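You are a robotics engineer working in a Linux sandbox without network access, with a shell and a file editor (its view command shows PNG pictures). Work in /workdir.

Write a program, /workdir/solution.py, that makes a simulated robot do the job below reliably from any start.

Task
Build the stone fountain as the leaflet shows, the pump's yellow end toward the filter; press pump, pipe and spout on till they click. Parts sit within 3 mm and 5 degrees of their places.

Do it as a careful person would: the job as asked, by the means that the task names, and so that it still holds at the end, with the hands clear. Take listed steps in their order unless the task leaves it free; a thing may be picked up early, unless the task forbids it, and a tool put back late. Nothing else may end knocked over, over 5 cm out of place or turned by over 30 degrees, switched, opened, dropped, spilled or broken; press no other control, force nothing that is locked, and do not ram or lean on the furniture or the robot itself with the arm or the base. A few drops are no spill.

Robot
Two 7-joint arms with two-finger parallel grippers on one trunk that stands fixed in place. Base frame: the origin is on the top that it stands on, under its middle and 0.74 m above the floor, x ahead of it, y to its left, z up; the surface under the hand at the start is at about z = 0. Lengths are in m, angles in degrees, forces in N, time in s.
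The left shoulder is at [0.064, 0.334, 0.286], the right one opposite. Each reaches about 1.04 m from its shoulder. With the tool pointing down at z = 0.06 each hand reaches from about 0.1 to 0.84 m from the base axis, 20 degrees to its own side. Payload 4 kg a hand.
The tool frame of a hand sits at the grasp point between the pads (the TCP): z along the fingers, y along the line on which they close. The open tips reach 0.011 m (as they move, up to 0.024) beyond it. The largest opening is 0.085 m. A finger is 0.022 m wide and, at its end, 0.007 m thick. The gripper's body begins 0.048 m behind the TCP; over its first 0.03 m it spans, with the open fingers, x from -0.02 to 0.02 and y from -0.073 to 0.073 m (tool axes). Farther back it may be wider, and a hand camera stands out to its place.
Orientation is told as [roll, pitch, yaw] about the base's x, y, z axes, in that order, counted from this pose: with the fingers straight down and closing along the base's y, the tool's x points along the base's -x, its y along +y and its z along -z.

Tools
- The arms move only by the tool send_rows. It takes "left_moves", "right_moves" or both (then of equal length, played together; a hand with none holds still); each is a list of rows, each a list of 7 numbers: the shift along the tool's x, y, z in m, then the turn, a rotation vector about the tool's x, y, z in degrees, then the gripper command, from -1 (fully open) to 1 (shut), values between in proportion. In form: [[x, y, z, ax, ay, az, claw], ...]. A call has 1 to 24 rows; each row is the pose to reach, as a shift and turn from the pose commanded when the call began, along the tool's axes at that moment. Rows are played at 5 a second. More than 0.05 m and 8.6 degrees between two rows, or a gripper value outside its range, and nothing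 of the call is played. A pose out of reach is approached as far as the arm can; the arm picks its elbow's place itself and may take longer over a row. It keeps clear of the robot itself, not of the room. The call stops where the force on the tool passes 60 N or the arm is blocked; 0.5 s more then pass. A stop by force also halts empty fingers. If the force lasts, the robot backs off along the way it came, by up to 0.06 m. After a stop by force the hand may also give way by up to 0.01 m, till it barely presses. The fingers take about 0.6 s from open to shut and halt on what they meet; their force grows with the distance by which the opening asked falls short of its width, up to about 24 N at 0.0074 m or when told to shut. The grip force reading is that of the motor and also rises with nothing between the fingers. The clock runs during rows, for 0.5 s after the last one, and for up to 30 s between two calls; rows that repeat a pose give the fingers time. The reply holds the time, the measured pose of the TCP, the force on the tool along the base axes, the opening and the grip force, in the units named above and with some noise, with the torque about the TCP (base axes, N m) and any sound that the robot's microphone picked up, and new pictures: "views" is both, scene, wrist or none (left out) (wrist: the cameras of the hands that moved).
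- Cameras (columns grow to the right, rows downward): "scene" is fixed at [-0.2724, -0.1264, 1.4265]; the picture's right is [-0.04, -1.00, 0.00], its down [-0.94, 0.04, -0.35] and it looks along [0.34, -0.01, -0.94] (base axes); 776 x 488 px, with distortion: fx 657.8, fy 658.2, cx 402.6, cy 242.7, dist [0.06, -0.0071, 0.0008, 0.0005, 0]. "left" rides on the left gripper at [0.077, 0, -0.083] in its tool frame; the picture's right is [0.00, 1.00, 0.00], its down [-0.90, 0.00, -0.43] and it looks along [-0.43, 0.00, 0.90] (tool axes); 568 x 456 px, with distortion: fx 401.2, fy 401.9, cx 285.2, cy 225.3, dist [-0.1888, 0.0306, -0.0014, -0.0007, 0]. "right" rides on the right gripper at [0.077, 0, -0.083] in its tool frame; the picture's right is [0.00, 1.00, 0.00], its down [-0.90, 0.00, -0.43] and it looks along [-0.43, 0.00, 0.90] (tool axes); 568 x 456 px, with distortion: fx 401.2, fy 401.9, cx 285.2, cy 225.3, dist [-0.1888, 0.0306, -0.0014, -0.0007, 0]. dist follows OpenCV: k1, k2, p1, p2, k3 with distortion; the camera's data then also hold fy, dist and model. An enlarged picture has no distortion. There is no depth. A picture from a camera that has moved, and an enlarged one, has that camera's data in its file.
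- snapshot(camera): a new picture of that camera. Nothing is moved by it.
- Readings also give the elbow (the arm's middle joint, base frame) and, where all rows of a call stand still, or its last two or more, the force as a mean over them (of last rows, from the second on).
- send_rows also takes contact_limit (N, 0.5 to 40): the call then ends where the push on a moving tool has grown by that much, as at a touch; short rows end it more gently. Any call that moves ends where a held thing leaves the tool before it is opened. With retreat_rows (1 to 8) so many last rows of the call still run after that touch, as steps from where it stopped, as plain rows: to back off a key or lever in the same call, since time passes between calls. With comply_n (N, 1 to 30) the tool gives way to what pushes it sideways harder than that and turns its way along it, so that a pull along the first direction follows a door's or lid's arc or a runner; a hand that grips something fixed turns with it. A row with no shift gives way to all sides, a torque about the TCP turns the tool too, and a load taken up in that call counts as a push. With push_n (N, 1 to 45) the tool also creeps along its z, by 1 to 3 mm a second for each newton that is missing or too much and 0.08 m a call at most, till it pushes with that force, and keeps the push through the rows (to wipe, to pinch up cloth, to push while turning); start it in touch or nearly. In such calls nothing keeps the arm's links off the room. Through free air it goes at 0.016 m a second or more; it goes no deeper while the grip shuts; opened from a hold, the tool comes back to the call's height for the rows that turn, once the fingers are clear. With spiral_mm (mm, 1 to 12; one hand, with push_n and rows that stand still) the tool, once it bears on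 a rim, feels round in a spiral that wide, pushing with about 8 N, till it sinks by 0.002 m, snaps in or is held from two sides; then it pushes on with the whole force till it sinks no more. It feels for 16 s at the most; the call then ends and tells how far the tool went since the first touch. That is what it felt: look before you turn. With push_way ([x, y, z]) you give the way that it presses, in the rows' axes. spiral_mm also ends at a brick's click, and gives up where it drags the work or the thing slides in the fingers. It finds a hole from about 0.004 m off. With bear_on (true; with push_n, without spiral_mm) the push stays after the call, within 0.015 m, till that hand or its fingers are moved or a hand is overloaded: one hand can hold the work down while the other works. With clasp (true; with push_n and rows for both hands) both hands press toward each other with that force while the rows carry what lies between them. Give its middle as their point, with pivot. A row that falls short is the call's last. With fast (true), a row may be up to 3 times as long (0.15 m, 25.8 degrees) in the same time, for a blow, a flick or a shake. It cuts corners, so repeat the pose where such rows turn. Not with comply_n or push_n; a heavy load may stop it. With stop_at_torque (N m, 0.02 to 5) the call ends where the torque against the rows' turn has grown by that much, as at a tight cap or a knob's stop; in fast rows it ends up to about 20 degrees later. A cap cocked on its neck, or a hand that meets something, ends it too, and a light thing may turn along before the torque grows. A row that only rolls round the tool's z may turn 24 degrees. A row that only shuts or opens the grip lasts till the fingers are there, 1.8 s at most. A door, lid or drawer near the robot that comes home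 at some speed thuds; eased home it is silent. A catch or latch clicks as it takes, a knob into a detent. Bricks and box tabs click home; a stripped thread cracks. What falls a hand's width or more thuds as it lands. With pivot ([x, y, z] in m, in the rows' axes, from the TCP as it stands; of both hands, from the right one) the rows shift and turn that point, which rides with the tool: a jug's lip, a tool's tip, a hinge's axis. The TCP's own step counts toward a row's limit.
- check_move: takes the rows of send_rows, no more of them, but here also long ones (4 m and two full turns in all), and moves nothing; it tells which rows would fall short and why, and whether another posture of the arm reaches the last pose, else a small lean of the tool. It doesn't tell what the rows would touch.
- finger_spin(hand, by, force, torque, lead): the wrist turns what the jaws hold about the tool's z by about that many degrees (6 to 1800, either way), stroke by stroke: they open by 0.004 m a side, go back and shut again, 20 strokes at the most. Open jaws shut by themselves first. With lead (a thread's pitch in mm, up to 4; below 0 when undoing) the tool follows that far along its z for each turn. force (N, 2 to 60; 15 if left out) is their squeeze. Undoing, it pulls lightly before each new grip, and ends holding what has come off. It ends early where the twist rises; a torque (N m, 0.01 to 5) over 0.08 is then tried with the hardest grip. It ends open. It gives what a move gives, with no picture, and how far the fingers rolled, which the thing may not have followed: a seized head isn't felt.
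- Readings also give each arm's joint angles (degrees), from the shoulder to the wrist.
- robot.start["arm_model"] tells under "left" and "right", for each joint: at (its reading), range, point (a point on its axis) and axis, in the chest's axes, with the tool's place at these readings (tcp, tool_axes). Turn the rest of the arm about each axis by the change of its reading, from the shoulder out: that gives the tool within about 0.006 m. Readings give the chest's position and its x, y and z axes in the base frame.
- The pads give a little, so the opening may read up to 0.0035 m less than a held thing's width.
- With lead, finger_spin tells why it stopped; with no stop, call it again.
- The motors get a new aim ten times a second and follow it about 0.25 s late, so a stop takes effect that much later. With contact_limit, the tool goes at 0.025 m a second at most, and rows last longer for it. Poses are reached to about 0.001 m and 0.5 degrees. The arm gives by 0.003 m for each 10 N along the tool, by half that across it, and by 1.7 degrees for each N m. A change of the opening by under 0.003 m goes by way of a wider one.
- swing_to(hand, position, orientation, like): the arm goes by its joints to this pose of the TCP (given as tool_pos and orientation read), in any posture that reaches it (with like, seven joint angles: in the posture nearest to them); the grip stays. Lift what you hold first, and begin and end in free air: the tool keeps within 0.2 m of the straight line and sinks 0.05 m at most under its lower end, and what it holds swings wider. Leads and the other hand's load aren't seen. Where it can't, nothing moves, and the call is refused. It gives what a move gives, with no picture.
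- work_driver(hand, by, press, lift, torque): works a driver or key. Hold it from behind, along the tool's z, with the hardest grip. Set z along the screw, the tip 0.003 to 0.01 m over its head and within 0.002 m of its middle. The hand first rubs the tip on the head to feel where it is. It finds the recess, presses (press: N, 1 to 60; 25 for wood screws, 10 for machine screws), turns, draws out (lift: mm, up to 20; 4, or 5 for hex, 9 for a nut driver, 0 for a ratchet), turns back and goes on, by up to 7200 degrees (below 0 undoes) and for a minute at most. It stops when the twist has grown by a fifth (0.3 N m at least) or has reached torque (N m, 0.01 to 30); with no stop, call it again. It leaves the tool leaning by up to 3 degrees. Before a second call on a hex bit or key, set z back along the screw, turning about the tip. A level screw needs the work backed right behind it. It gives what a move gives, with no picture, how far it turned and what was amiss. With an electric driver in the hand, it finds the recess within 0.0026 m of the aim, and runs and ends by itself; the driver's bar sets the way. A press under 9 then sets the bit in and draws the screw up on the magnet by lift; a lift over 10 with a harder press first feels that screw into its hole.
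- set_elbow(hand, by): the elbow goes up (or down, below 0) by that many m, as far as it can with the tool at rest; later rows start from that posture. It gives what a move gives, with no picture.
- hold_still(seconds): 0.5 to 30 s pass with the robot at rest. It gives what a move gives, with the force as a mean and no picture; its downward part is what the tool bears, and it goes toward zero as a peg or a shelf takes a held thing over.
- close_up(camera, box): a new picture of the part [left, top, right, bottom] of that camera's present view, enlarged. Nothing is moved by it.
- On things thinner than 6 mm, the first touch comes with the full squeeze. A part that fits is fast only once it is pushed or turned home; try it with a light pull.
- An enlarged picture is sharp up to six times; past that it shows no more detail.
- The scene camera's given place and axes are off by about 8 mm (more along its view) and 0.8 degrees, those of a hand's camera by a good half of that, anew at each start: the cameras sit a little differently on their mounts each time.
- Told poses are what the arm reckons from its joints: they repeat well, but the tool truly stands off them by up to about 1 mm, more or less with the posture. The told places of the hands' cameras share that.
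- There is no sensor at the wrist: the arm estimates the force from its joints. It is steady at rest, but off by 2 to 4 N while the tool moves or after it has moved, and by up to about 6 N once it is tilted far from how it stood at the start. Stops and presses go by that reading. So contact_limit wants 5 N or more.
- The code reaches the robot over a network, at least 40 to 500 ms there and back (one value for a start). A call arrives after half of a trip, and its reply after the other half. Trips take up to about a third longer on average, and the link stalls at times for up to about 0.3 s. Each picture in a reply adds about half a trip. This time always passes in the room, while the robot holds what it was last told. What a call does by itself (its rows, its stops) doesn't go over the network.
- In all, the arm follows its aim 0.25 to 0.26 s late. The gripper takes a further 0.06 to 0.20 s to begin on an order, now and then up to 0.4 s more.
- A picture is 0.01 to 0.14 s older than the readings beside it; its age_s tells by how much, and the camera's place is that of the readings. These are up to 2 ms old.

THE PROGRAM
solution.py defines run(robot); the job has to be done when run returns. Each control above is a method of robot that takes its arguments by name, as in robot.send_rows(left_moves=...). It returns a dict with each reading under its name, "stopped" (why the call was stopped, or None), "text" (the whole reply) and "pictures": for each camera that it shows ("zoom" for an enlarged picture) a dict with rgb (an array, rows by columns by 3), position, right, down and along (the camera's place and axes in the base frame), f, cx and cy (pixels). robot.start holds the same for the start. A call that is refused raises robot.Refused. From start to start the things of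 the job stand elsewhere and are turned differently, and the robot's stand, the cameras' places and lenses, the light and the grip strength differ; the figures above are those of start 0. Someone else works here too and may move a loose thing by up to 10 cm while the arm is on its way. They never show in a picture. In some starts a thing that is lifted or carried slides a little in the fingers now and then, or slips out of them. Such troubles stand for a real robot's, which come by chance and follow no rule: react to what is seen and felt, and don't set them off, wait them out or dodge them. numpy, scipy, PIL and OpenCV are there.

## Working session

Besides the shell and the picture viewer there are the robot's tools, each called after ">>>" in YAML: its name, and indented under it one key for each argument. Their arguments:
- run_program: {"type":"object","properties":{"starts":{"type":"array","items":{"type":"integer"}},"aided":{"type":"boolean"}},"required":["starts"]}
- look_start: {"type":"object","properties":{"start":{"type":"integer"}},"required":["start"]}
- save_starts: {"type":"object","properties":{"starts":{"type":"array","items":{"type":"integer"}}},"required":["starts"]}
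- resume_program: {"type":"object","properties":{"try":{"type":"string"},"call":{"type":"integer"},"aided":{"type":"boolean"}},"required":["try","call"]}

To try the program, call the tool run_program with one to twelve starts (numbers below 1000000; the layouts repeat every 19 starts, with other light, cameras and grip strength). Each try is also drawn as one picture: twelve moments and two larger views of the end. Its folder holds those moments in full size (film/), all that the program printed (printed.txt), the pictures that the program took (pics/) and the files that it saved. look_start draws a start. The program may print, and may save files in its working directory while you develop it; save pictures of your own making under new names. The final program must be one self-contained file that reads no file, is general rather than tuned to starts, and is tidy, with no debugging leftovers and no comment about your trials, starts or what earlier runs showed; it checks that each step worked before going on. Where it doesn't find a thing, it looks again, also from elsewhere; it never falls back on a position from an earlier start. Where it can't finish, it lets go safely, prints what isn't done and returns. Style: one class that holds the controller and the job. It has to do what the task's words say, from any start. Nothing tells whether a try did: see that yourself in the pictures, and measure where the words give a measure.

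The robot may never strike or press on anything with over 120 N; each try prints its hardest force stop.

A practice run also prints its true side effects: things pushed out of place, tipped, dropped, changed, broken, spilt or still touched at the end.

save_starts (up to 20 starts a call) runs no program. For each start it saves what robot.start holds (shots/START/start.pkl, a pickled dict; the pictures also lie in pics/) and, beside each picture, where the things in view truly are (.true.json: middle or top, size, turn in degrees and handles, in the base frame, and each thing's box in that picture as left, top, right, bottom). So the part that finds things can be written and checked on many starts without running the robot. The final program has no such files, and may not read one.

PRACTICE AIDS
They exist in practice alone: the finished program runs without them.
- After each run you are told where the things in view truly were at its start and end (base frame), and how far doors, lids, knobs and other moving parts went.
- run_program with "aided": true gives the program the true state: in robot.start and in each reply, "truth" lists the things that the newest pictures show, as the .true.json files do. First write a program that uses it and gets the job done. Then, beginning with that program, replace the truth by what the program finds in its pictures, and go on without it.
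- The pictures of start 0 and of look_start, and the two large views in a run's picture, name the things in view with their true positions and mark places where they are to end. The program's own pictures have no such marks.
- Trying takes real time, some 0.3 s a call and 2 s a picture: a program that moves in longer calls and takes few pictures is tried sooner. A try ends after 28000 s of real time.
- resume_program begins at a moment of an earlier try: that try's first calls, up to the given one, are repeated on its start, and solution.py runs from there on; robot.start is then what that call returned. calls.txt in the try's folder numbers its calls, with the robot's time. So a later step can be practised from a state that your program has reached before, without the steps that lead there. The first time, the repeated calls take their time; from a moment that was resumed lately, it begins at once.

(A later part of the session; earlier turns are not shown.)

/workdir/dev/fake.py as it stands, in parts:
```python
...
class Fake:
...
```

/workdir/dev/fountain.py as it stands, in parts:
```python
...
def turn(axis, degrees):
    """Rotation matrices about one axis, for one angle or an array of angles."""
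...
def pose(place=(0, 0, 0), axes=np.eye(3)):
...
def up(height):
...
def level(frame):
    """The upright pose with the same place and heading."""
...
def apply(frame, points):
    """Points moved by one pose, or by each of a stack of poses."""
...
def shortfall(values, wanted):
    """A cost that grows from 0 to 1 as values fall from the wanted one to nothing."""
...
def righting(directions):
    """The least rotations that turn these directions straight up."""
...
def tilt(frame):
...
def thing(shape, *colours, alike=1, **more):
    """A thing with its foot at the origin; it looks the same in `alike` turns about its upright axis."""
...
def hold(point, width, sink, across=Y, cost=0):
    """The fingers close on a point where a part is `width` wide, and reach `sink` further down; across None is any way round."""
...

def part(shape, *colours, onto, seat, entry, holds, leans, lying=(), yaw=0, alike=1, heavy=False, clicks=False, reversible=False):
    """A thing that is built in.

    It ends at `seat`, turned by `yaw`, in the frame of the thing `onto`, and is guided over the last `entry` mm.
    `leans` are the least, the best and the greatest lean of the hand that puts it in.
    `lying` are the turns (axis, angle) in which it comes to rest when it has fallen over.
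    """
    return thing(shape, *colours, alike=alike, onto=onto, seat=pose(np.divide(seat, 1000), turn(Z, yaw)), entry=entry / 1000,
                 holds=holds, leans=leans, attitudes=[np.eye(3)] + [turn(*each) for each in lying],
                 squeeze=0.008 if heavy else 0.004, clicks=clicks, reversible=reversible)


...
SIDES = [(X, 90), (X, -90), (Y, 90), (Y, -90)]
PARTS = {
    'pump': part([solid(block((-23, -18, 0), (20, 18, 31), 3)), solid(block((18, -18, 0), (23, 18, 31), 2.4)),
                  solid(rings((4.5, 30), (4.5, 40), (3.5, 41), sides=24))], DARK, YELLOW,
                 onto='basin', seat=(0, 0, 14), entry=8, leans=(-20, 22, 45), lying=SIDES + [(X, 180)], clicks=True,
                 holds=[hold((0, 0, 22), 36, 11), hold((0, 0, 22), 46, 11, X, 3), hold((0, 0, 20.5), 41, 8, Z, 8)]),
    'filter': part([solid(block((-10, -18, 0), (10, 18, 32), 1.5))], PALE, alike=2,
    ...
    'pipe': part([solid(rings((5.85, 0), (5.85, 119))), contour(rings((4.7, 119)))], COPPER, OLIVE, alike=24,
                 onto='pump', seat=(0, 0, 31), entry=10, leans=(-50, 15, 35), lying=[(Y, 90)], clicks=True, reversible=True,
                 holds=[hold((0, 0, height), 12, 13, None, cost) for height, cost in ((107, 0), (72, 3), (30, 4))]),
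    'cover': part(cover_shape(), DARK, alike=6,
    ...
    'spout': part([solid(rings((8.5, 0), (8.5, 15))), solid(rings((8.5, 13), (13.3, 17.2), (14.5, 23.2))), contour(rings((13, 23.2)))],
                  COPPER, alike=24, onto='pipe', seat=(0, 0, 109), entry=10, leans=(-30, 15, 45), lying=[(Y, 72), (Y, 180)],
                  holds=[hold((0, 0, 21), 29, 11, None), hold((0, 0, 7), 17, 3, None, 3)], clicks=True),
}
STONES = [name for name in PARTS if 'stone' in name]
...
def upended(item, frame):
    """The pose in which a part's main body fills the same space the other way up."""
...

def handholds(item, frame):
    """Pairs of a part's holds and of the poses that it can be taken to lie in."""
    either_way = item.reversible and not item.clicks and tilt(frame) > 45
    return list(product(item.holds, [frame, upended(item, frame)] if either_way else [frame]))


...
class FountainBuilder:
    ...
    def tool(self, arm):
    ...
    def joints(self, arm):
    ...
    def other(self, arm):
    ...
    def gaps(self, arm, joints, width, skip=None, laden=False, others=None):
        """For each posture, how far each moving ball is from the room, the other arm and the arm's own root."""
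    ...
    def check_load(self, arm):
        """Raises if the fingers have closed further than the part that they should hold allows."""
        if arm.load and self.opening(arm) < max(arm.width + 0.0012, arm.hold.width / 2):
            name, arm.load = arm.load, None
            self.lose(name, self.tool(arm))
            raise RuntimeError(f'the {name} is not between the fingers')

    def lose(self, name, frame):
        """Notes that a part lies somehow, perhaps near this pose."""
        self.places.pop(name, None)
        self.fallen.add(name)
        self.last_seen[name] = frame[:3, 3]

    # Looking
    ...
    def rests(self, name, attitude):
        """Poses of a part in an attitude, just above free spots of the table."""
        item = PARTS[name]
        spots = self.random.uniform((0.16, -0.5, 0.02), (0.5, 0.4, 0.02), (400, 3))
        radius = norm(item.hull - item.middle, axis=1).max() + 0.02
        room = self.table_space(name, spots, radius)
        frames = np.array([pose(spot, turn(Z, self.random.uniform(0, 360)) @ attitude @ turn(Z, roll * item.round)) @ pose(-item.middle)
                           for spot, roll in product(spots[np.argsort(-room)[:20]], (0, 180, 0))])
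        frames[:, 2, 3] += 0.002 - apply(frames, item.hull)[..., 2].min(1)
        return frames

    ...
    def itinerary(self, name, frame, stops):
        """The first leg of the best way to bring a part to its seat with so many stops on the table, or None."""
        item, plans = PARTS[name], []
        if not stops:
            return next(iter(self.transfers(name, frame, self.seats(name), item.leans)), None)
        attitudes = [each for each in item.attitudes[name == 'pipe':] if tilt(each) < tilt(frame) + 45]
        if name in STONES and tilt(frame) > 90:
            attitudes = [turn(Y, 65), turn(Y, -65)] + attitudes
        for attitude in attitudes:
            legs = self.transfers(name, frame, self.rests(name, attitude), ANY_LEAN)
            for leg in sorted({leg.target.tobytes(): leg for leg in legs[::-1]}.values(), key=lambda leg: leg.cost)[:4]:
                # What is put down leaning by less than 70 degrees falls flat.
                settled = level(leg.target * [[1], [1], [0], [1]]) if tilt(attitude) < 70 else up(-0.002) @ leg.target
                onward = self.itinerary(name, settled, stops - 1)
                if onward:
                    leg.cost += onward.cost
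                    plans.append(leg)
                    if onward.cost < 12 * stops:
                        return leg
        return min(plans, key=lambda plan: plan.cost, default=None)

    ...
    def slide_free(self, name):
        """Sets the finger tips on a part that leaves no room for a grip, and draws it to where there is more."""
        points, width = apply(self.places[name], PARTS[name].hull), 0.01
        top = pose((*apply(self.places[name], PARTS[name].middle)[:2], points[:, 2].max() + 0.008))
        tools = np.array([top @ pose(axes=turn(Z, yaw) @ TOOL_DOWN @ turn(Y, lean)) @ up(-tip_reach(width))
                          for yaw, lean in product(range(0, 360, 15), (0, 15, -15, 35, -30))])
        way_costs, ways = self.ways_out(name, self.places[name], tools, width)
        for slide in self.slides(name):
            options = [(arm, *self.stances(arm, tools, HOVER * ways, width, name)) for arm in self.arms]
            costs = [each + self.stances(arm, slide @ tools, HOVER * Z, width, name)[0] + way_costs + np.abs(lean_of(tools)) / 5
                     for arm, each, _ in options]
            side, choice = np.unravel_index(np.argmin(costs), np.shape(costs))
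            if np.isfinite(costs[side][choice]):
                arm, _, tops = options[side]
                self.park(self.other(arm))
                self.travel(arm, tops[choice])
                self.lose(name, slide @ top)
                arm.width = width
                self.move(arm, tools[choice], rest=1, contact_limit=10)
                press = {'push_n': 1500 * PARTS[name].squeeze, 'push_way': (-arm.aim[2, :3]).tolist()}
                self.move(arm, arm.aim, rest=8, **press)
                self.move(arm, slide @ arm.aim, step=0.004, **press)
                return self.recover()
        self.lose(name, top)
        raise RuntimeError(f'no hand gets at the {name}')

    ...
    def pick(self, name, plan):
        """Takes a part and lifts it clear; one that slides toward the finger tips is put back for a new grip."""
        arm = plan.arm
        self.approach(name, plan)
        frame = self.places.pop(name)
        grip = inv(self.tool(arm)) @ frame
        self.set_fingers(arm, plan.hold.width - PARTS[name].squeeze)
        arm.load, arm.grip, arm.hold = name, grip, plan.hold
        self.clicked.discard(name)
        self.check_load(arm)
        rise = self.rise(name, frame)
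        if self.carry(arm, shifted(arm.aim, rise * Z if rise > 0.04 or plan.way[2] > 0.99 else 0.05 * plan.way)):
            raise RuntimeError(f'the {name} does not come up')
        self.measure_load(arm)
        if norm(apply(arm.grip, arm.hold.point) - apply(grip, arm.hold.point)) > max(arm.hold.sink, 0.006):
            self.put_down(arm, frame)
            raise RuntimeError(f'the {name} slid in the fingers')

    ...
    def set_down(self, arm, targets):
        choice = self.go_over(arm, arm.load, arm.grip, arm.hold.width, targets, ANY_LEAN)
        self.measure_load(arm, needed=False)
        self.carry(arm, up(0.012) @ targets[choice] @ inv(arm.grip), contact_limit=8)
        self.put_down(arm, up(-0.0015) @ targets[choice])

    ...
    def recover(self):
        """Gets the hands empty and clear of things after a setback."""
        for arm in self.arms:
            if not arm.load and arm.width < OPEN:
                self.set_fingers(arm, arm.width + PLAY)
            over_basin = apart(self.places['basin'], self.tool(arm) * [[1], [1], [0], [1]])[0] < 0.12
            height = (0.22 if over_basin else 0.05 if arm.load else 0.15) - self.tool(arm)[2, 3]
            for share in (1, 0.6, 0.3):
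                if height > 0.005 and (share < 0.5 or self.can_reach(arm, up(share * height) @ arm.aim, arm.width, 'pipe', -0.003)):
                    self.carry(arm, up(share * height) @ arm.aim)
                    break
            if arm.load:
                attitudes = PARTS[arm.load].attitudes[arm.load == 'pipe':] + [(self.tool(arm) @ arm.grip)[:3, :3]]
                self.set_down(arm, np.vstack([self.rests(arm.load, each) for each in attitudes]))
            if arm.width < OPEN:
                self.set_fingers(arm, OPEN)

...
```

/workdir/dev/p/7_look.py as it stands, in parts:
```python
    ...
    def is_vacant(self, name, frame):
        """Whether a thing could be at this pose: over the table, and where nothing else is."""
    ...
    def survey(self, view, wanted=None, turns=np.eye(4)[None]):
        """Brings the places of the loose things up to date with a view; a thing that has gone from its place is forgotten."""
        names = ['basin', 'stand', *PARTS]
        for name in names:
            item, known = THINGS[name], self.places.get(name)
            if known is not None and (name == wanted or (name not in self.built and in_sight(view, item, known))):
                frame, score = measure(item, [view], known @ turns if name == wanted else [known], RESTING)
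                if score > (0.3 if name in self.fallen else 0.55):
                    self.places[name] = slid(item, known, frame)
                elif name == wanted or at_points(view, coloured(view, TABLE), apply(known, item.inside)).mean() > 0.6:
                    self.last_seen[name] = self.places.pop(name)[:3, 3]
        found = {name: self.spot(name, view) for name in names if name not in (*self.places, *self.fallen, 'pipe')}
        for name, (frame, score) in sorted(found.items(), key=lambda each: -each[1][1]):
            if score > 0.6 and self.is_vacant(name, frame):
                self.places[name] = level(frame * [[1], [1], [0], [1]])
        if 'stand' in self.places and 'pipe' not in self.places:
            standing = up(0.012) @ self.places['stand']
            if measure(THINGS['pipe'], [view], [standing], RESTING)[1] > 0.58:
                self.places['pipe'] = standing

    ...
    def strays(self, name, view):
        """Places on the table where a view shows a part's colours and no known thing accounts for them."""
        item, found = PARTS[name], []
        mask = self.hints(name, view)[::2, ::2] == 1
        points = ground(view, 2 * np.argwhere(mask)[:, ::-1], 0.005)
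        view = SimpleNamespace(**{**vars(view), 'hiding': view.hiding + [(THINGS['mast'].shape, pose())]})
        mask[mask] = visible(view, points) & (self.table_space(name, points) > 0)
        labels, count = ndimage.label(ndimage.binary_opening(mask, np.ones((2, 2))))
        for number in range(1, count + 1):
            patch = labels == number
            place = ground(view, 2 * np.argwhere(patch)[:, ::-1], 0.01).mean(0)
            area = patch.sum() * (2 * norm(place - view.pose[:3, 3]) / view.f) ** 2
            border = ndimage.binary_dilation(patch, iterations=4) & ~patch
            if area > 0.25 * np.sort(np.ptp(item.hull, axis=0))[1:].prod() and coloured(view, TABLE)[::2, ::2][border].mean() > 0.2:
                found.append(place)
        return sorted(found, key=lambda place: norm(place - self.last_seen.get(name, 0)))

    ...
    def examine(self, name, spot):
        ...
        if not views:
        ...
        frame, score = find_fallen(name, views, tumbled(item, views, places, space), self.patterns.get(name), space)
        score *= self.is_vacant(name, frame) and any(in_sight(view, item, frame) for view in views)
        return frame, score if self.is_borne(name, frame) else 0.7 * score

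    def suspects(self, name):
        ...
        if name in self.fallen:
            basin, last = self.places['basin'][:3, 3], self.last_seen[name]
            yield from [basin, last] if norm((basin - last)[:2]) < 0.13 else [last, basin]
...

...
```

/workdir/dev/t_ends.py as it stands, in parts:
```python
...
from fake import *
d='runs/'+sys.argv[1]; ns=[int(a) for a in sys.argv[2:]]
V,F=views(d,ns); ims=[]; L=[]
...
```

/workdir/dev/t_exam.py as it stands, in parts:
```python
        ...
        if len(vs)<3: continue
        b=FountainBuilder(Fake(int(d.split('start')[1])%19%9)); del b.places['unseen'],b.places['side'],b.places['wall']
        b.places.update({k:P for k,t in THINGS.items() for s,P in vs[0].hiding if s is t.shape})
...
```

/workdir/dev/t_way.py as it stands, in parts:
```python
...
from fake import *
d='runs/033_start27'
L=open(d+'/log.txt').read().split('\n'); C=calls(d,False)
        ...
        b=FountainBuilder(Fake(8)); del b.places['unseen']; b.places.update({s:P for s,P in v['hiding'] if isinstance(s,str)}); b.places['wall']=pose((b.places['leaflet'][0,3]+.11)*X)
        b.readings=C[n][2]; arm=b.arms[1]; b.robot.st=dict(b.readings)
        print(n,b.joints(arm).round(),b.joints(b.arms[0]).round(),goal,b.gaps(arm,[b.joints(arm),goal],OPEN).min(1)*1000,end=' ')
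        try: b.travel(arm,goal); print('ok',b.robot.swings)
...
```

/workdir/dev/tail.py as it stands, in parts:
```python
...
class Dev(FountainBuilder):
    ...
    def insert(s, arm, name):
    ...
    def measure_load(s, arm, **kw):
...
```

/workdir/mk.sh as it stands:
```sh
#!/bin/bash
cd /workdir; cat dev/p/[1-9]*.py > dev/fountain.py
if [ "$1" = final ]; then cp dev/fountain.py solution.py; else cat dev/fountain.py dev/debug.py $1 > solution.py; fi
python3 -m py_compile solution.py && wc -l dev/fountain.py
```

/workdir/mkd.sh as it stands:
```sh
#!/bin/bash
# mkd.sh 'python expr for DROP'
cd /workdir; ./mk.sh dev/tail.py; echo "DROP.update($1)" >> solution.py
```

>>> run_program:
  starts: [27,38]
  aided: true

```text
start 27: the program ran to its end; ended at 1876 s after 901 calls; force stops 0; side effects: none; picture: runs/034_start27/film.png
truly, at the start (base frame, m): fountain basin middle [0.364, -0.086, 0.032], turned -86.0 degrees; filter block middle [0.193, -0.063, 0.016], turned -56.0 degrees; basin cover middle [0.409, 0.269, 0.01], turned 13.0 degrees; large black stone middle [0.334, -0.528, 0.012], turned -107.0 degrees; red stone middle [0.185, -0.292, 0.011], turned -44.0 degrees; green stone middle [0.302, -0.268, 0.01], turned -127.0 degrees; small white stone middle [0.444, -0.261, 0.009], turned -178.0 degrees; cordless pump middle [0.157, -0.173, 0.021], turned -5.0 degrees; copper pipe middle [0.351, 0.09, 0.071], turned 98.0 degrees; copper spout middle [0.292, -0.349, 0.012], turned 65.0 degrees; leaflet middle [0.63, -0.254, 0.133], turned -89.0 degrees; peg stand middle [0.351, 0.09, 0.015], turned 98.0 degrees
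truly, at the end (base frame, m): fountain basin middle [0.364, -0.086, 0.032], turned -86.0 degrees; filter block middle [0.367, -0.127, 0.03], turned -86.0 degrees; basin cover middle [0.409, 0.269, 0.01], turned 13.0 degrees; large black stone middle [0.334, -0.528, 0.012], turned -107.0 degrees; red stone middle [0.185, -0.292, 0.011], turned -44.0 degrees; green stone middle [0.302, -0.268, 0.01], turned -127.0 degrees; small white stone middle [0.444, -0.261, 0.009], turned -178.0 degrees; cordless pump middle [0.364, -0.086, 0.035], turned -86.0 degrees; copper pipe middle [0.191, 0.049, 0.059], turned 79.0 degrees; copper spout middle [0.292, -0.349, 0.012], turned 65.0 degrees; peg stand middle [0.351, 0.09, 0.015], turned 98.0 degrees
built; 2; cpu 315; pump fell; pipe does not go home; pipe slid in the fingers; pipe has gone from its place; pipe does not go home; pipe has gone from its place; pipe does not go home; pipe has gone from its place; pipe does not go home; pipe has gone from its place; pipe does not go home; pipe has gone from its place

start 38: the program ran to its end; ended at 1913 s after 904 calls; force stops 0; side effects: none; picture: runs/034_start38/film.png
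truly, at the start (base frame, m): fountain basin middle [0.26, -0.185, 0.032], turned -91.0 degrees; filter block middle [0.104, -0.087, 0.016], turned 53.0 degrees; basin cover middle [0.293, 0.24, 0.01], turned -62.0 degrees; large black stone middle [0.246, -0.602, 0.012], turned 10.0 degrees; red stone middle [0.226, -0.359, 0.011], turned 25.0 degrees; green stone middle [0.02, -0.46, 0.01], turned -84.0 degrees; small white stone middle [0.344, -0.408, 0.009], turned -116.0 degrees; cordless pump middle [0.127, -0.014, 0.021], turned -163.0 degrees; copper pipe middle [0.268, -0.008, 0.071], turned 109.0 degrees; copper spout middle [0.356, -0.016, 0.012], turned 2.0 degrees; leaflet middle [0.498, -0.189, 0.133], turned -91.0 degrees; peg stand middle [0.268, -0.008, 0.015], turned 109.0 degrees
truly, at the end (base frame, m): fountain basin middle [0.26, -0.185, 0.032], turned -91.0 degrees; basin cover middle [0.259, -0.184, 0.062], turned -31.0 degrees; large black stone middle [0.261, -0.185, 0.083], turned -90.0 degrees; red stone middle [0.26, -0.185, 0.105], turned -58.0 degrees; green stone middle [0.167, -0.441, 0.01], turned -54.0 degrees; small white stone middle [0.344, -0.408, 0.009], turned -116.0 degrees; copper pipe middle [0.26, -0.185, 0.105], turned 26.0 degrees; copper spout middle [0.356, -0.016, 0.012], turned 2.0 degrees; leaflet middle [0.498, -0.189, 0.133], turned -91.0 degrees
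built; 6; cpu 275; pipe sits askew in the fingers; pipe fell; pipe does not go home; pipe has gone from its place; pipe does not go home; pipe has gone from its place; pipe does not go home; pipe does not go home; pipe has gone from its place; pipe fell; pipe does not go home; left arm has no clear way
```

```bash
cd /workdir; for r in 034_start27 034_start38; do echo == $r; grep -E "^(FLIPPED|HOME pipe|setback|PLAN pipe|EXAMINE.*pipe|SLIDE|SURVEY.*lost \['pipe)" runs/$r/log.txt | sed 's/ \[[^]]*\] [0-9.]*s$//' | cut -c1-125 | head -32; done
```

```text
== 034_start27
setback: the pump is not between the fingers
HOME pipe False 178.4mm 5.0deg err [-1.04 -0.93  0.5 ] yaw 6.3 tilt 0.0/0 foot 0.012
EXAMINE 129 pipe [ 0.22 -0.44  0.01] 0.91 err [-1.04 -1.58 -0.57] yaw -2.7 tilt 90.0/90 foot -0.001
FLIPPED [-0.65 -0.76  0.  ] [0.38 0.43 0.82]
HOME pipe False 330.4mm 90.0deg err [-1.04 -1.58 -0.57] yaw -2.7 tilt 90.0/90 foot -0.001
PLAN pipe left cost 17.5 lean 36 staged w12
HOME pipe False 246.7mm 90.3deg err [-0.52 -0.65 -2.17] yaw 0.7 tilt 90.3/90 foot -0.001
PLAN pipe right cost 12.0 lean 43 direct w12
setback: the pipe does not go home
HOME pipe False 305.2mm 177.1deg err [-3.76 -3.21  0.31] yaw -3.1 tilt 177.1/180 foot 0.0
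PLAN pipe left cost 2.4 lean 29 staged w12
setback: the pipe slid in the fingers
HOME pipe False 310.0mm 179.9deg err [-0.38 -0.45  2.56] yaw 5.4 tilt 179.9/180 foot 0.0
PLAN pipe right cost 2.6 lean 22 staged w12
SURVEY 253 lost ['pipe'] new [] moved [] pipe [0.7 0. ] 
setback: the pipe has gone from its place
EXAMINE 264 pipe [ 0.4  -0.38  0.12] 0.00 err [-87.47  93.41  10.99] yaw -2.4 tilt 24.6/180 foot 0.0
EXAMINE 271 pipe [ 0.36 -0.08  0.  ] 0.00 err [-43.08 272.12   6.37] yaw 1.4 tilt 11.1/180 foot 0.0
EXAMINE 282 pipe [ 0.42 -0.44  0.01] 0.66 err [ 1.42 -0.23 -2.32] yaw 6.2 tilt 0.7/180 foot 0.0
EXAMINE 293 pipe [ 0.45 -0.36  0.01] 0.66 err [1.01 0.35 0.89] yaw -6.6 tilt 0.7/180 foot 0.0
EXAMINE 309 pipe [0.41 0.27 0.  ] 0.25 err [ 29.   652.37 -14.63] yaw 4.3 tilt 6.5/180 foot 0.0
EXAMINE 316 pipe [0.35 0.09 0.  ] 0.28 err [-47.   480.22  -3.76] yaw -1.1 tilt 19.0/180 foot 0.0
EXAMINE 323 pipe [ 0.37 -0.22  0.  ] 0.17 err [-106.97   59.46   -4.35] yaw 2.4 tilt 23.7/180 foot 0.0
EXAMINE 333 pipe [ 0.49 -0.15  0.  ] 0.34 err [-17.29 274.26  20.25] yaw 5.8 tilt 0.6/180 foot 0.0
EXAMINE 340 pipe [ 0.48 -0.01  0.  ] 0.00 err [-13.76 282.54  13.4 ] yaw 3.7 tilt 11.2/180 foot 0.0
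EXAMINE 349 pipe [ 0.24 -0.02  0.  ] 0.30 err [-62.86 285.41  18.69] yaw -1.3 tilt 19.5/180 foot 0.0
EXAMINE 356 pipe [ 0.25 -0.16  0.  ] 0.26 err [-58.57 272.7   16.6 ] yaw 1.2 tilt 27.3/180 foot 0.0
HOME pipe False 302.9mm 2.6deg err [1.01 0.35 0.89] yaw -6.6 tilt 0.7/180 foot 0.0
PLAN pipe right cost 1.5 lean 1 direct w12
setback: the pipe does not go home
HOME pipe False 373.1mm 179.9deg err [1.09 0.73 3.06] yaw 7.1 tilt 179.9/180 foot 0.0
PLAN pipe right cost 2.4 lean 22 staged w12
== 034_start38
HOME pipe False 179.6mm 3.5deg err [ 0.91 -0.23  0.5 ] yaw 6.8 tilt 0.0/0 foot 0.012
EXAMINE 106 pipe [0.48 0.23 0.01] 0.93 err [-0.94  0.47  0.82] yaw 4.1 tilt 89.9/90 foot -0.002
FLIPPED [0.25 0.97 0.  ] [-0.15 -0.55  0.82]
HOME pipe False 413.0mm 89.9deg err [-0.94  0.47  0.82] yaw 4.1 tilt 89.9/90 foot -0.002
PLAN pipe left cost 12.8 lean 50 direct w12
setback: the pipe sits askew in the fingers
HOME pipe False 361.8mm 89.8deg err [-0.17  0.29 -0.17] yaw 5.9 tilt 89.8/90 foot -0.002
PLAN pipe left cost 7.2 lean 50 direct w12
setback: the pipe is not between the fingers
EXAMINE 212 pipe [0.49 0.22 0.01] 0.94 err [ 0.    0.12 -0.87] yaw 1.0 tilt 90.0/90 foot -0.002
HOME pipe False 423.7mm 90.0deg err [ 0.    0.12 -0.87] yaw 1.0 tilt 90.0/90 foot -0.002
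PLAN pipe left cost 7.2 lean 57 direct w12
setback: the pipe does not go home
HOME pipe False 403.4mm 179.9deg err [0.2  0.03 0.15] yaw 3.7 tilt 179.9/180 foot 0.0
PLAN pipe right cost 2.0 lean 22 staged w12
SURVEY 296 lost ['pipe'] new [] moved [] pipe [0.78 0.  ] 
setback: the pipe has gone from its place
EXAMINE 307 pipe [0.45 0.16 0.12] 0.78 err [-0.68 -0.1   1.93] yaw 1.5 tilt 0.1/180 foot 0.0
HOME pipe False 398.5mm 3.1deg err [-0.68 -0.1   1.93] yaw 1.5 tilt 0.1/180 foot 0.0
PLAN pipe left cost 1.2 lean 15 direct w12
setback: the pipe does not go home
HOME pipe False 413.3mm 179.7deg err [ 0.53 -0.73  3.32] yaw -1.3 tilt 179.7/180 foot 0.0
PLAN pipe right cost 2.4 lean 29 staged w12
HOME pipe False 486.1mm 179.9deg err [-0.14  0.03  3.55] yaw -5.8 tilt 179.9/180 foot 0.0
PLAN pipe right cost 1.5 lean 22 staged w12
SURVEY 409 lost ['pipe'] new [] moved [] pipe [0.75 0.  ] 
setback: the pipe has gone from its place
EXAMINE 423 pipe [0.49 0.24 0.12] 0.80 err [-1.78  0.5   2.55] yaw 1.0 tilt 0.2/180 foot 0.0
HOME pipe False 481.7mm 7.0deg err [-1.78  0.5   2.55] yaw 1.0 tilt 0.2/180 foot 0.0
PLAN pipe left cost 1.8 lean 15 direct w12
setback: the pipe does not go home
EXAMINE 506 pipe [0.5  0.26 0.12] 0.73 err [0.22 0.6  0.09] yaw 6.3 tilt 0.0/180 foot 0.0
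```

```bash
cd /workdir && f=runs/034_start38/log.txt; for n in $(grep -nE "sits askew|pipe is not between" $f | head -3 | cut -d: -f1); do echo ---; sed -n "$((n-6)),$((n))p" $f | cut -c1-170; done; n=$(grep -n "HOME pipe True" $f | cut -d: -f1); tail -n +$n $f | grep -E "^(HOME|setback|EXAMINE|SLIDE|INSPECT)" | cut -c1-125
```

```text
---
  [174] t317 send_ l [ 260.4 -163.5   91.2] F[-2.3, 1.3, -2.0] o11.7/44 {'contact_limit': 8}   
  [175] t318 send_ l [ 260.8 -164.2   88.2] F[-0.4, 1.2, 1.5] o11.7/45 {'contact_limit': 8}  stopped in row 2 (left hand): the force on the tool changed by as much as was
  [176] t320 send_ l [ 260.4 -163.9   88.1] F[-1.7, 0.9, 1.5] o11.7/45 {'contact_limit': 8}  stopped in row 1 (left hand): the force on the tool changed by as much as was
  [177] t337 send_ l [ 265.  -162.5   87.1] F[-4.5, 4.0, 8.5] o11.7/45 {'push_n': 8, 'spiral_mm': 3, 'push_way': [0.8972583696743285, -0.003082267281412754, 0.44149509360
  [178] t338 send_ l [ 265.  -163.3   87. ] F[-2.3, 0.4, 1.9] o11.7/45 {'contact_limit': 8}  stopped in row 1 (left hand): the force on the tool changed by as much as was
LOAD 179 pipe [0. 0. 0. 0. 0.] change [ 0. -0.  0.] [-0.  0.  0.] err [-0.42  2.75 -1.16] yaw 4.7 tilt 0.5/176 foot 0.055
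setback: the pipe sits askew in the fingers
---
  [197] t377 send_ l [470.9 226.3  24.4] F[-0.4, 1.7, 0.8] o26.1/0 {'contact_limit': 10}   
SURVEY 198 lost [] new [] moved [] pipe [0.76] err [ 0.04 -0.07  0.33] yaw 6.0 tilt 89.8/90 foot -0.002
  [199] t379 send_ l [470.9 226.3  24.5] F[-0.8, 1.7, 1.0] o11.7/20    
  [200] t380 send_ l [471.4 227.1  54.6] F[-2.0, 0.3, -0.4] o11.7/20    
LOAD 201 pipe [0.83 0.84 0.88] change [ 1.04 -0.   -0.19] [-0.19  5.12  0.24] err [ 0.2   0.37 -5.93] yaw -4.2 tilt 94.8/90 foot 0.027
  [202] t385 swing l [497.4 216.1 237.9] F[-0.1, 1.4, -1.0] o8.2/0  dq 1 q [-39  37 -36  99 -33  62 116] stopped (left hand): the held thing left the tool; the commanded 
setback: the pipe is not between the fingers
---
  [599] t1282 send_ r [468.4 205.4 148.9] F[-1.2, -0.4, 0.4] o26.1/0 {'contact_limit': 10}   
SURVEY 600 lost [] new [] moved [] pipe [0.81] err [-0.2   0.15  0.65] yaw -2.5 tilt 0.1/180 foot 0.0
  [601] t1285 send_ r [468.8 205.5 119.1] F[-1.5, -0.7, 0.1] o26.1/0 {'contact_limit': 10}   
SURVEY 602 lost [] new [] moved [] pipe [0.82] err [0.06 0.04 0.65] yaw -0.3 tilt 0.1/180 foot 0.0
  [603] t1287 send_ r [468.9 205.6 119.4] F[-1.5, -0.7, 1.1] o12.1/20    
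  [604] t1289 send_ r [468.3 205.8 149.3] F[-0.2, 0.3, -1.0] o8.2/0   stopped in row 3 (right hand): the held thing left the tool; the commanded pose is now the measured 
setback: the pipe is not between the fingers
HOME pipe True 2.1mm 1.0deg err [ 1.03  1.5  -0.05] yaw 3.5 tilt 1.0/0 foot 0.045
HOME cover False 429.4mm 29.1deg err [ 0.79  0.54 -0.5 ] yaw 0.5 tilt 0.0/0 foot 0.0
INSPECT 735 [('fil', 0.89, 0.1), ('fil', 0.89, 0.1)]
HOME cover True 1.2mm 0.2deg err [ 0.87 -0.41  0.57] yaw 0.2 tilt 0.2/0 foot 0.052
HOME black stone False 423.4mm 101.0deg err [-1.25  0.32 -0.5 ] yaw 0.3 tilt 0.0/0 foot 0.0
HOME black stone True 1.3mm 1.6deg err [0.57 0.09 0.6 ] yaw -0.0 tilt 1.4/0 foot 0.071
HOME red stone False 202.4mm 90.2deg err [-0.95 -1.22 -0.35] yaw -0.4 tilt 0.0/0 foot 0.0
setback: the left arm has no clear way
HOME red stone False 202.4mm 90.2deg err [-0.95 -1.22 -0.35] yaw -0.4 tilt 0.0/0 foot 0.0
setback: the left arm has no clear way
HOME red stone False 202.4mm 90.2deg err [-0.95 -1.22 -0.35] yaw -0.4 tilt 0.0/0 foot 0.0
setback: the left arm has no clear way
HOME red stone False 202.4mm 90.2deg err [-0.95 -1.22 -0.35] yaw -0.4 tilt 0.0/0 foot 0.0
setback: the left arm has no clear way
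HOME red stone False 202.4mm 90.2deg err [-0.95 -1.22 -0.35] yaw -0.4 tilt 0.0/0 foot 0.0
setback: the left arm has no clear way
HOME red stone False 202.4mm 90.2deg err [-0.95 -1.22 -0.35] yaw -0.4 tilt 0.0/0 foot 0.0
HOME red stone False 440.3mm 155.8deg err [1.   0.32 0.67] yaw -0.9 tilt 1.5/0 foot 0.0
HOME red stone True 0.0mm 0.0deg err [ 0.29  0.3  -0.35] yaw -7.7 tilt 0.0/0 foot 0.094
HOME green stone False 383.2mm 26.3deg err [-2.23  1.9  -0.15] yaw -0.4 tilt 0.0/0 foot 0.0
setback: the green stone has gone from its place
EXAMINE 867 green stone [ 0.09 -0.46  0.01] 0.83 err [0.25 1.07 1.09] yaw 0.3 tilt 0.3/0 foot 0.0
HOME green stone False 339.2mm 27.0deg err [0.25 1.07 1.09] yaw 0.3 tilt 0.3/0 foot 0.0
setback: the green stone is not between the fingers
EXAMINE 888 green stone [ 0.11 -0.46  0.01] 0.88 err [-0.68  0.69  0.22] yaw 0.2 tilt 0.3/0 foot 0.0
HOME green stone False 335.5mm 76.8deg err [-0.68  0.69  0.22] yaw 0.2 tilt 0.3/0 foot 0.0
```

```bash
cd /workdir && python3 - <<'E'
import sys
sys.path.insert(0,'/workdir'); from sub import sub, cut
cut(2,"def part(","SIDES = ",'''def part(shape, *colours, onto, seat, entry, holds, leans, lying=(), tipped=(), yaw=0, heavy=False, **more):
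    """A thing that is built in.

    It ends at `seat`, turned by `yaw`, in the frame of the thing `onto`, and is guided over the last `entry` mm.
    `leans` are the least, the best and the greatest lean of the hand that puts it in.
    `lying` are the turns (axis, angle) in which it comes to rest when it has fallen over.
    `tipped` are the angles at which it can be stood on an edge, so that it lies down when it is let go.
    """
    return thing(shape, *colours, onto=onto, seat=pose(np.divide(seat, 1000), turn(Z, yaw)), entry=entry / 1000, holds=holds,
                 leans=leans, attitudes=[np.eye(3)] + [turn(*each) for each in lying], squeeze=0.008 if heavy else 0.004,
                 tipped=[turn(Y, side * angle) for angle in tipped for side in (1, -1)], **{'clicks': False, 'reversible': False, **more})


def stone(shape, colour, height, yaw, leans, *holds):
    return part(shape, colour, onto='pipe', seat=(0, 0, height), entry=119 - height, yaw=yaw, holds=holds, leans=leans,
                lying=[(Y, 180)], tipped=[65], heavy=True)


''')
sub(2,"leans=(-50, 15, 35), lying=[(Y, 90)], clicks=True, reversible=True,\n                 holds=[hold((0, 0, height), 12, 13, None, cost) for height, cost in ((107, 0), (72, 3), (30, 4))]),",
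"leans=(-50, 15, 35), lying=SIDES[2:], tipped=(125, 100, 80, 55),\n                 holds=[hold((0, 0, height), 12, 13, None, cost) for height, cost in ((107, 0), (72, 3), (30, 4))],\n                 clicks=True, reversible=True),")
sub(2,"""leans=(-30, 15, 45), lying=[(Y, 72), (Y, 180)],
                  holds=[hold((0, 0, 21), 29, 11, None), hold((0, 0, 7), 17, 3, None, 3)], clicks=True),""",
"""leans=(-30, 15, 45), clicks=True,
                  lying=[(Y, 72), (Y, -72), (Y, 180)], holds=[hold((0, 0, 21), 29, 11, None), hold((0, 0, 7), 17, 3, None, 3)]),""")
sub(8,"""        frames = np.array([pose(spot, turn(Z, self.random.uniform(0, 360)) @ attitude @ turn(Z, roll * item.round)) @ pose(-item.middle)
                           for spot, roll in product(spots[np.argsort(-room)[:20]], (0, 180, 0))])
""","""        frames = np.array([pose(spot, turn(Z, self.random.uniform(0, 360)) @ attitude) @ pose(-item.middle)
                           for spot in spots[np.argsort(-room)[:20].repeat(3)]])
""")
sub(8,"""        if name in STONES and tilt(frame) > 90:
            attitudes = [turn(Y, 65), turn(Y, -65)] + attitudes
        for attitude in attitudes:
""","""        if tilt(frame) > (90 if name in STONES else 150):
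            attitudes = item.tipped[:2] + attitudes
        for attitude in attitudes:
""")
sub(8,"""                # What is put down leaning by less than 70 degrees falls flat.
                settled = level(leg.target * [[1], [1], [0], [1]]) if tilt(attitude) < 70 else up(-0.002) @ leg.target
                onward = self.itinerary(name, settled, stops - 1)
""","""                onward = self.itinerary(name, settled(item, leg.target), stops - 1)
""")
sub(5,"def handholds(item, frame):",'''def settled(item, frame):
    """The pose that a part comes to rest in when it is let go just above the table."""
    tops = np.array(item.attitudes)[:, 2] @ frame[:3, :3].T
    frame = pose(frame[:3, 3], righting(tops[tops[:, 2].argmax()]) @ frame[:3, :3])
    return up(-apply(frame, item.hull)[:, 2].min()) @ frame


def handholds(item, frame):''')
sub(8,"""                attitudes = PARTS[arm.load].attitudes[arm.load == 'pipe':] + [(self.tool(arm) @ arm.grip)[:3, :3]]
""","""                item, as_held = PARTS[arm.load], (self.tool(arm) @ arm.grip)[:3, :3]
                attitudes = item.attitudes[1:] + item.tipped if arm.load == 'pipe' else item.attitudes + [as_held]
""")
sub(8,"""            self.measure_load(arm)
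            height = (self.tool(arm) @ arm.grip - seat)[2, 3]""","""            self.measure_load(arm, needed=False)
            height = (self.tool(arm) @ arm.grip - seat)[2, 3]""")
# last_seen holds poses
sub(6,"            self.lose(name, self.tool(arm))\n","            self.lose(name, self.tool(arm) @ arm.grip)\n")
sub(6,"        self.last_seen[name] = frame[:3, 3]\n","        self.last_seen[name] = frame\n")
sub(7,"self.last_seen[name] = self.places.pop(name)[:3, 3]","self.last_seen[name] = self.places.pop(name)")
sub(7,"norm(place - self.last_seen.get(name, 0)))","norm(place - apply(self.last_seen.get(name, pose()), item.middle)))")
sub(7,"basin, last = self.places['basin'][:3, 3], self.last_seen[name]","basin, last = self.places['basin'][:3, 3], apply(self.last_seen[name], PARTS[name].middle)")
sub(7,"""        score *= self.is_vacant(name, frame) and any""","""        if name == 'pipe':
            ends = apply(self.last_seen.get(name, frame), item.hull)
            frame = min(frame, upended(item, frame), key=lambda each: norm(apply(each, item.hull) - ends, axis=1).sum())
        score *= self.is_vacant(name, frame) and any""")
sub(8,"                self.lose(name, slide @ top)\n","                self.lose(name, slide @ self.places[name])\n")
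sub(8,"        self.lose(name, top)\n","        self.lose(name, self.places[name])\n")
s=open('/workdir/dev/t_way.py').read()
s=s.replace("d='runs/033_start27'","d='runs/'+sys.argv[1]").replace("Fake(8)","Fake(int(d.split('start')[1])%19%9)").replace("b.arms[1]; ","b.arms['right arm' in l]; ").replace("b.joints(b.arms[0])","b.joints(b.other(arm))")
open('/workdir/dev/t_way.py','w').write(s)
E
./mk.sh dev/tail.py; python3 dev/t_way.py 034_start38; grep "^PLAN red" runs/034_start38/log.txt; cat dev/t_fall.py
```

```text
1733 dev/fountain.py
795 [-26. -25.   1. 100. -14.  84.  49.] [-26. -25.   1. 100. -14.  84.  49.] [73. 68. -0. 29. -8. 82. 84.] [35.    0.06] the left arm has no clear way
1 0.0 10 [ 0.27 -0.34  0.4 ] [ 0.22 -0.36  0.1 ]
0.9 -0.083 10 [ 0.26 -0.32  0.49] [ 0.23 -0.38  0.18]
0.8 -0.057 11 [ 0.25 -0.32  0.49] [ 0.23 -0.38  0.27]
0.6 -0.039 33 [ 0.23 -0.31  0.54] [ 0.23 -0.37  0.44]
0.4 -0.023 12 [ 0.23 -0.35  0.63] [ 0.21 -0.31  0.61]
0.2 0.024 7 [0.09 0.24 0.69] [ 0.18 -0.22  0.75]
0 0.035 4 [0.06 0.33 0.4 ] [ 0.15 -0.1   0.87]
PLAN red stone left cost 10.2 lean 8 staged w52 [73. 68. -0. 29. -8. 82. 84.] 1.2s
PLAN red stone left cost 10.4 lean 1 staged w52 [  77.   71.   -0.   23.    1.   86. -102.] 0.9s
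PLAN red stone left cost 12.9 lean 8 staged w52 [ 64.  74. -52.  28.  42.  85.  70.] 0.9s
PLAN red stone left cost 11.5 lean 1 staged w52 [  70.   75.  -52.   22.   50.   91. -111.] 1.0s
PLAN red stone left cost 13.9 lean 1 staged w52 [-113.  -75.  128.   25.   50.   90. -111.] 1.1s
PLAN red stone left cost 12.7 lean 15 staged w52 [ 82.  71.  53.  34. -64.  90. 100.] 1.4s
PLAN red stone left cost 5.6 lean 29 direct w52 [  36.   38.    0.  104.   27.   59. -145.] 0.3s
import sys; sys.path.insert(0,'/workdir/dev')
from t_plan import *
def fallen(b,n,zone,rnd,att=None):
    item=PARTS[n]; B=b.places['basin'][:3,3]
    for _ in range(5000):
        A=turn(Z,rnd.uniform(0,360))@item.attitudes[rnd.integers(n=='pipe',len(item.attitudes)) if att is None else att]; f=pose(axes=A)@pose(-item.middle)
        d=turn(Z,rnd.uniform(0,360))@X
        p,floor={'in':(B+d*rnd.uniform(0.03,0.08),0.056 if 'cover' in b.built else 0.014),'by':(B+d*rnd.uniform(0.11,0.16),0),'table':(B+d*rnd.uniform(0.16,0.4),0)}[zone]
        f=pose(p)@f; f[2,3]+=floor-apply(f,item.hull)[:,2].min(); pts=apply(f,np.vstack([item.points,item.inside]))+0.001*Z
        if p[0]>0.03 and all(norm(pts[:,:2]-a.points[0,:2],axis=1).min()>0.05 for a in b.arms) and all(clearance(THINGS[o].shape,apply(inv(F),pts),0).min()>0 for o,F in b.places.items() if o!=n): return f
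if __name__=='__main__':
  for n in sys.argv[2:]:
    n=next(k for k in PARTS if k.startswith(n))
    for zone in ('in','by','table'):
        o=[]
        for s in range(int(sys.argv[1])):
            b=setup(s%9,n); f=fallen(b,n,zone,np.random.default_rng(s))
            if f is None: continue
            b.places[n]=f; b.fallen.add(n); o.append(f'{tilt(f):.0f}:'+say(b,n)[1][4:].strip())
        print(n,zone,*o,flush=True)
```

```bash
cd /workdir && python3 - <<'E'
import sys
sys.path.insert(0,'/workdir'); from sub import sub, cut
sub(6,"cost = cost + 0.7 * shortfall(gaps, 0.02).sum(1)\n","cost = cost + 0.7 * shortfall(gaps, 0.02).sum(1) + 4 * shortfall(gaps[:, :8].min(1), 0.03)\n")
E
./mk.sh dev/tail.py; cat dev/t_plan.py | tail -15; (time python3 dev/t_plan.py) 2>&1 | cut -c1-200 & (time python3 dev/t_fall.py 8 pipe spout) 2>&1 | cut -c1-250 > /tmp/f.txt; wait; cat /tmp/f.txt
```

```text
1733 dev/fountain.py
    P=truth(s); b=FountainBuilder(Fake(s)); del b.places['unseen']; b.places.update(P)
    b.places.update(wall=pose((P['leaflet'][0,3]+0.11)*X), side=pose((P['basin'][1,3]-0.59)*Y))
    for a in b.arms: b.readings=b.robot.set(a.name,PARKED); a.aim=b.tool(a)
    for k in list(PARTS)[:list(PARTS).index(upto) if upto else 0]: b.places[k]=b.seats(k)[0]; b.built.append(k)
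    return b
def say(b,n):
    t=time.time()
    try: p=b.plan(n); return p,f"{n[:4]} {p.arm.name[0]}{p.cost:.0f}@{lean_of(p.tool):.0f}{'s' if p.way[2]<.99 else ''}w{p.hold.width*1000:.0f}{'' if p.direct else '>%.0f'%tilt(p.target)}({time.time()-t:.0f}s)"
    except AttributeError: return None,f'{n[:4].upper()}({time.time()-t:.0f}s)'
if __name__=='__main__':
  for s in range(9):
    b=setup(s); o=[]
    for n,item in PARTS.items():
        o.append(say(b,n)[1]); b.places[n]=b.seats(n)[0]; b.built.append(n)
    print(s,*o)
0 pump l4@22w36(1s) filt l5@8w36(1s) pipe l1@15w12(12s) cove l3@36w32(3s) blac r8@43w57(0s) red  l12@1w52>0(1s) gree r12@36w47>0(3s) whit l5@22w40(1s) spou l2@15w29(4s)
1 pump r5@29w36(0s) filt r3@8w36(2s) pipe l1@15w12(13s) cove l3@36w32(3s) blac l4@36w57(0s) red  l5@36w52(0s) gree l5@22w47(1s) whit r6@36w40(0s) spou l2@22w29(3s)
2 pump l3@22w36(1s) filt l9@43w36(0s) pipe l1@15w12(12s) cove r3@36w32(3s) blac r3@36w57(0s) red  r4@29w52(0s) gree r6@22w47(0s) whit r16@57w40(0s) spou r2@15w29(3s)
3 pump l4@22w36(1s) filt l3@22w36(2s) pipe r1@15w12(11s) cove r3@36w32(3s) blac r4@36w57(0s) red  r5@29w52(0s) gree r9@36w47(0s) whit l5@22w40(0s) spou l2@15w29(5s)
4 pump l4@29w36(1s) filt r5@-6w36(1s) pipe r1@15w12(12s) cove r3@36w32(3s) blac r6@36w57(0s) red  l4@29w52(0s) gree l6@22w47(1s) whit r5@29w40(1s) spou r2@15w29(4s)
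5 pump l5@22w36(1s) filt r5@22w36(1s) pipe l1@15w12(12s) cove r3@36w32(3s) blac l7@29w57(0s) red  l6@29w52(0s) gree r8@22w47(0s) whit l4@22w40(1s) spou l2@15w29(4s)
6 pump r4@8w36(1s) filt r4@15w36(1s) pipe r1@15w12(13s) cove l3@36w32(3s) blac r4@36w57(0s) red  l4@29w52(0s) gree r5@22w47(0s) whit r4@22w40(1s) spou l2@15w29(4s)
7 pump l4@8w36(1s) filt r5@22w36(1s) pipe r1@15w12(13s) cove l3@36w32(3s) blac l3@36w57(0s) red  r11@50w52(0s) gree l4@29w47(0s) whit l5@22w40(1s) spou r2@15w29(4s)
8 pump l6@1w36(1s) filt l5@15w36(2s) pipe r1@15w12(13s) cove r3@36w32(3s) blac r5@36w57(0s) red  r10@43w52(0s) gree l4@22w47(1s) whit l5@15w40(1s) spou l2@15w29(4s)

real	3m30.056s
user	3m15.515s
sys	0m10.886s
pipe in 90:l12@15sw12>90(7s) 90:r11@15w12>90(6s) 90:r21@-6w12>90(7s) 90:r19@-20w12>90(10s) 90:r23@-27w12>90(4s) 90:r13@-13sw12>90(5s) 90:r17@22w12>90(14s) 90:r23@-13w12>90(4s)
pipe by 90:(1s) 90:r11@1sw12>90(5s) 90:l32@-41sw12>90(8s) 90:(3s) 90:r14@15w12>90(8s) 90:(2s) 90:r16@15w12>90(12s) 90:r28@15w12>90(54s)
pipe table 90:r12@50w12(2s) 90:r19@-20w12>90(6s) 90:r23@-13w12>90(10s) 90:r15@36w12(1s) 90:r17@43w12(1s) 90:l24@-27w12>90(31s) 90:r6@50w12(6s) 90:r15@36w12(1s)
spout in 72:r16@29w29(1s) 180:l20@64w17>72(2s) 72:l12@36sw29>72(2s) 0:l2@22w29(3s) 72:r4@-13w29>72(3s) 0:r9@8w29(2s) 72:l22@57sw17>72(3s) 180:r20@64w17>72(2s)
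spout by 72:l16@1w29>72(3s) 180:l23@64sw17>72(1s) 0:r2@15w29(3s) 72:l14@-13w29>72(2s) 180:r25@8w17>180(5s) 180:l20@64w17>72(2s) 72:l21@-27sw29>72(2s) 72:r13@50sw17>72(2s)
spout table 72:r8@-41w29(1s) 180:l19@64w17>72(2s) 0:r2@15w29(3s) 0:r2@15w29(2s) 72:l7@-41w29(1s) 0:l8@36sw29(1s) 72:l6@-41w29(3s) 72:r15@29w29(0s)

real	4m19.298s
user	4m28.342s
sys	0m7.605s
```

```bash
cd /workdir && python3 - <<'E'
import sys
sys.path.insert(0,'/workdir'); from sub import sub, cut
sub(2,"((107, 0), (72, 3), (30, 4))","((107, 0), (72, 3), (47, 4), (12, 3))")
E
./mkd.sh '{"flip":1,"askew red stone":1,"calls":900}'
```

```text
1733 dev/fountain.py
```

>>> run_program:
  starts: [27,39]
  aided: true

```text
start 27: the program ran to its end; ended at 1147 s after 647 calls; force stops 0; side effects: none; picture: runs/035_start27/film.png
truly, at the start (base frame, m): fountain basin middle [0.364, -0.086, 0.032], turned -86.0 degrees; filter block middle [0.193, -0.063, 0.016], turned -56.0 degrees; basin cover middle [0.409, 0.269, 0.01], turned 13.0 degrees; large black stone middle [0.334, -0.528, 0.012], turned -107.0 degrees; red stone middle [0.185, -0.292, 0.011], turned -44.0 degrees; green stone middle [0.302, -0.268, 0.01], turned -127.0 degrees; small white stone middle [0.444, -0.261, 0.009], turned -178.0 degrees; cordless pump middle [0.157, -0.173, 0.021], turned -5.0 degrees; copper pipe middle [0.351, 0.09, 0.071], turned 98.0 degrees; copper spout middle [0.292, -0.349, 0.012], turned 65.0 degrees; leaflet middle [0.63, -0.254, 0.133], turned -89.0 degrees; peg stand middle [0.351, 0.09, 0.015], turned 98.0 degrees
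truly, at the end (base frame, m): fountain basin middle [0.364, -0.086, 0.032], turned -86.0 degrees; basin cover middle [0.364, -0.085, 0.062], turned 34.0 degrees; large black stone middle [0.364, -0.086, 0.083], turned -86.0 degrees; red stone middle [0.364, -0.085, 0.105], turned -61.0 degrees; green stone middle [0.364, -0.087, 0.125], turned -105.0 degrees; small white stone middle [0.364, -0.086, 0.144], turned -76.0 degrees; copper pipe middle [0.364, -0.086, 0.105], turned -179.0 degrees; copper spout middle [0.364, -0.086, 0.167], turned 71.0 degrees
built; 9; cpu 146; right arm has no clear way; pipe does not go home; red stone has been knocked out of place; red stone has gone from its place; the fountain is built

start 39: the program ran to its end; ended at 857 s after 479 calls; force stops 0; side effects: none; picture: runs/035_start39/film.png
truly, at the start (base frame, m): fountain basin middle [0.386, -0.081, 0.032], turned -93.0 degrees; filter block middle [0.256, 0.203, 0.016], turned -91.0 degrees; basin cover middle [0.53, 0.273, 0.01], turned 81.0 degrees; large black stone middle [0.476, -0.465, 0.012], turned -77.0 degrees; red stone middle [0.085, -0.207, 0.011], turned -111.0 degrees; green stone middle [0.253, -0.308, 0.01], turned 113.0 degrees; small white stone middle [0.219, -0.424, 0.009], turned 44.0 degrees; cordless pump middle [0.141, 0.235, 0.021], turned 8.0 degrees; copper pipe middle [0.363, 0.121, 0.071], turned 62.0 degrees; copper spout middle [0.356, -0.363, 0.012], turned -139.0 degrees; leaflet middle [0.626, -0.128, 0.133], turned -88.0 degrees; peg stand middle [0.363, 0.121, 0.015], turned 62.0 degrees
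truly, at the end (base frame, m): fountain basin middle [0.386, -0.081, 0.032], turned -93.0 degrees; basin cover middle [0.387, -0.081, 0.062], turned 86.0 degrees; large black stone middle [0.387, -0.081, 0.083], turned -94.0 degrees; red stone middle [0.387, -0.08, 0.105], turned -62.0 degrees; green stone middle [0.385, -0.082, 0.125], turned -113.0 degrees; small white stone middle [0.385, -0.081, 0.144], turned -83.0 degrees; copper pipe middle [0.386, -0.081, 0.105], turned 9.0 degrees; copper spout middle [0.386, -0.081, 0.167], turned -140.0 degrees
built; 9; cpu 87; filter is not where the hand went; pipe fell; pipe does not go home; pipe fell; red stone fell; the fountain is built
```

```bash
cd /workdir; cp -r dev/p /tmp/p_035; grep -H "^INSPECT" runs/035_*/log.txt | cut -c1-260; n=$(grep "^INSPECT" runs/035_start39/log.txt | tail -1 | cut -d' ' -f2); python3 show.py 035_start39 $((n-4)) $((n-2)) $n
```

```text
runs/035_start27/log.txt:INSPECT 244 [('fil', 0.89, 0.1), ('fil', 0.89, 0.1)]
runs/035_start27/log.txt:INSPECT 402 [('bla', 0.52, 0.1), ('bla', 0.52, 0.0), ('red', 0.49, 2.0), ('red', 0.69, 7.3)]
runs/035_start27/log.txt:INSPECT 619 [('bla', 0.69, 0.2), ('bla', 0.69, 0.2), ('red', 0.78, 0.2), ('red', 0.78, 0.2), ('gre', 0.88, 0.0), ('gre', 0.88, 0.0), ('whi', 0.86, 0.1), ('whi', 0.86, 0.1)]
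runs/035_start39/log.txt:INSPECT 249 [('fil', 0.82, 0.3), ('fil', 0.82, 0.3)]
runs/035_start39/log.txt:INSPECT 448 [('bla', 0.56, 0.8), ('bla', 0.56, 0.8), ('red', 0.79, 0.2), ('red', 0.79, 0.2), ('gre', 0.81, 0.2), ('gre', 0.81, 0.2), ('whi', 0.8, 0.8), ('whi', 0.8, 0.9)]
```

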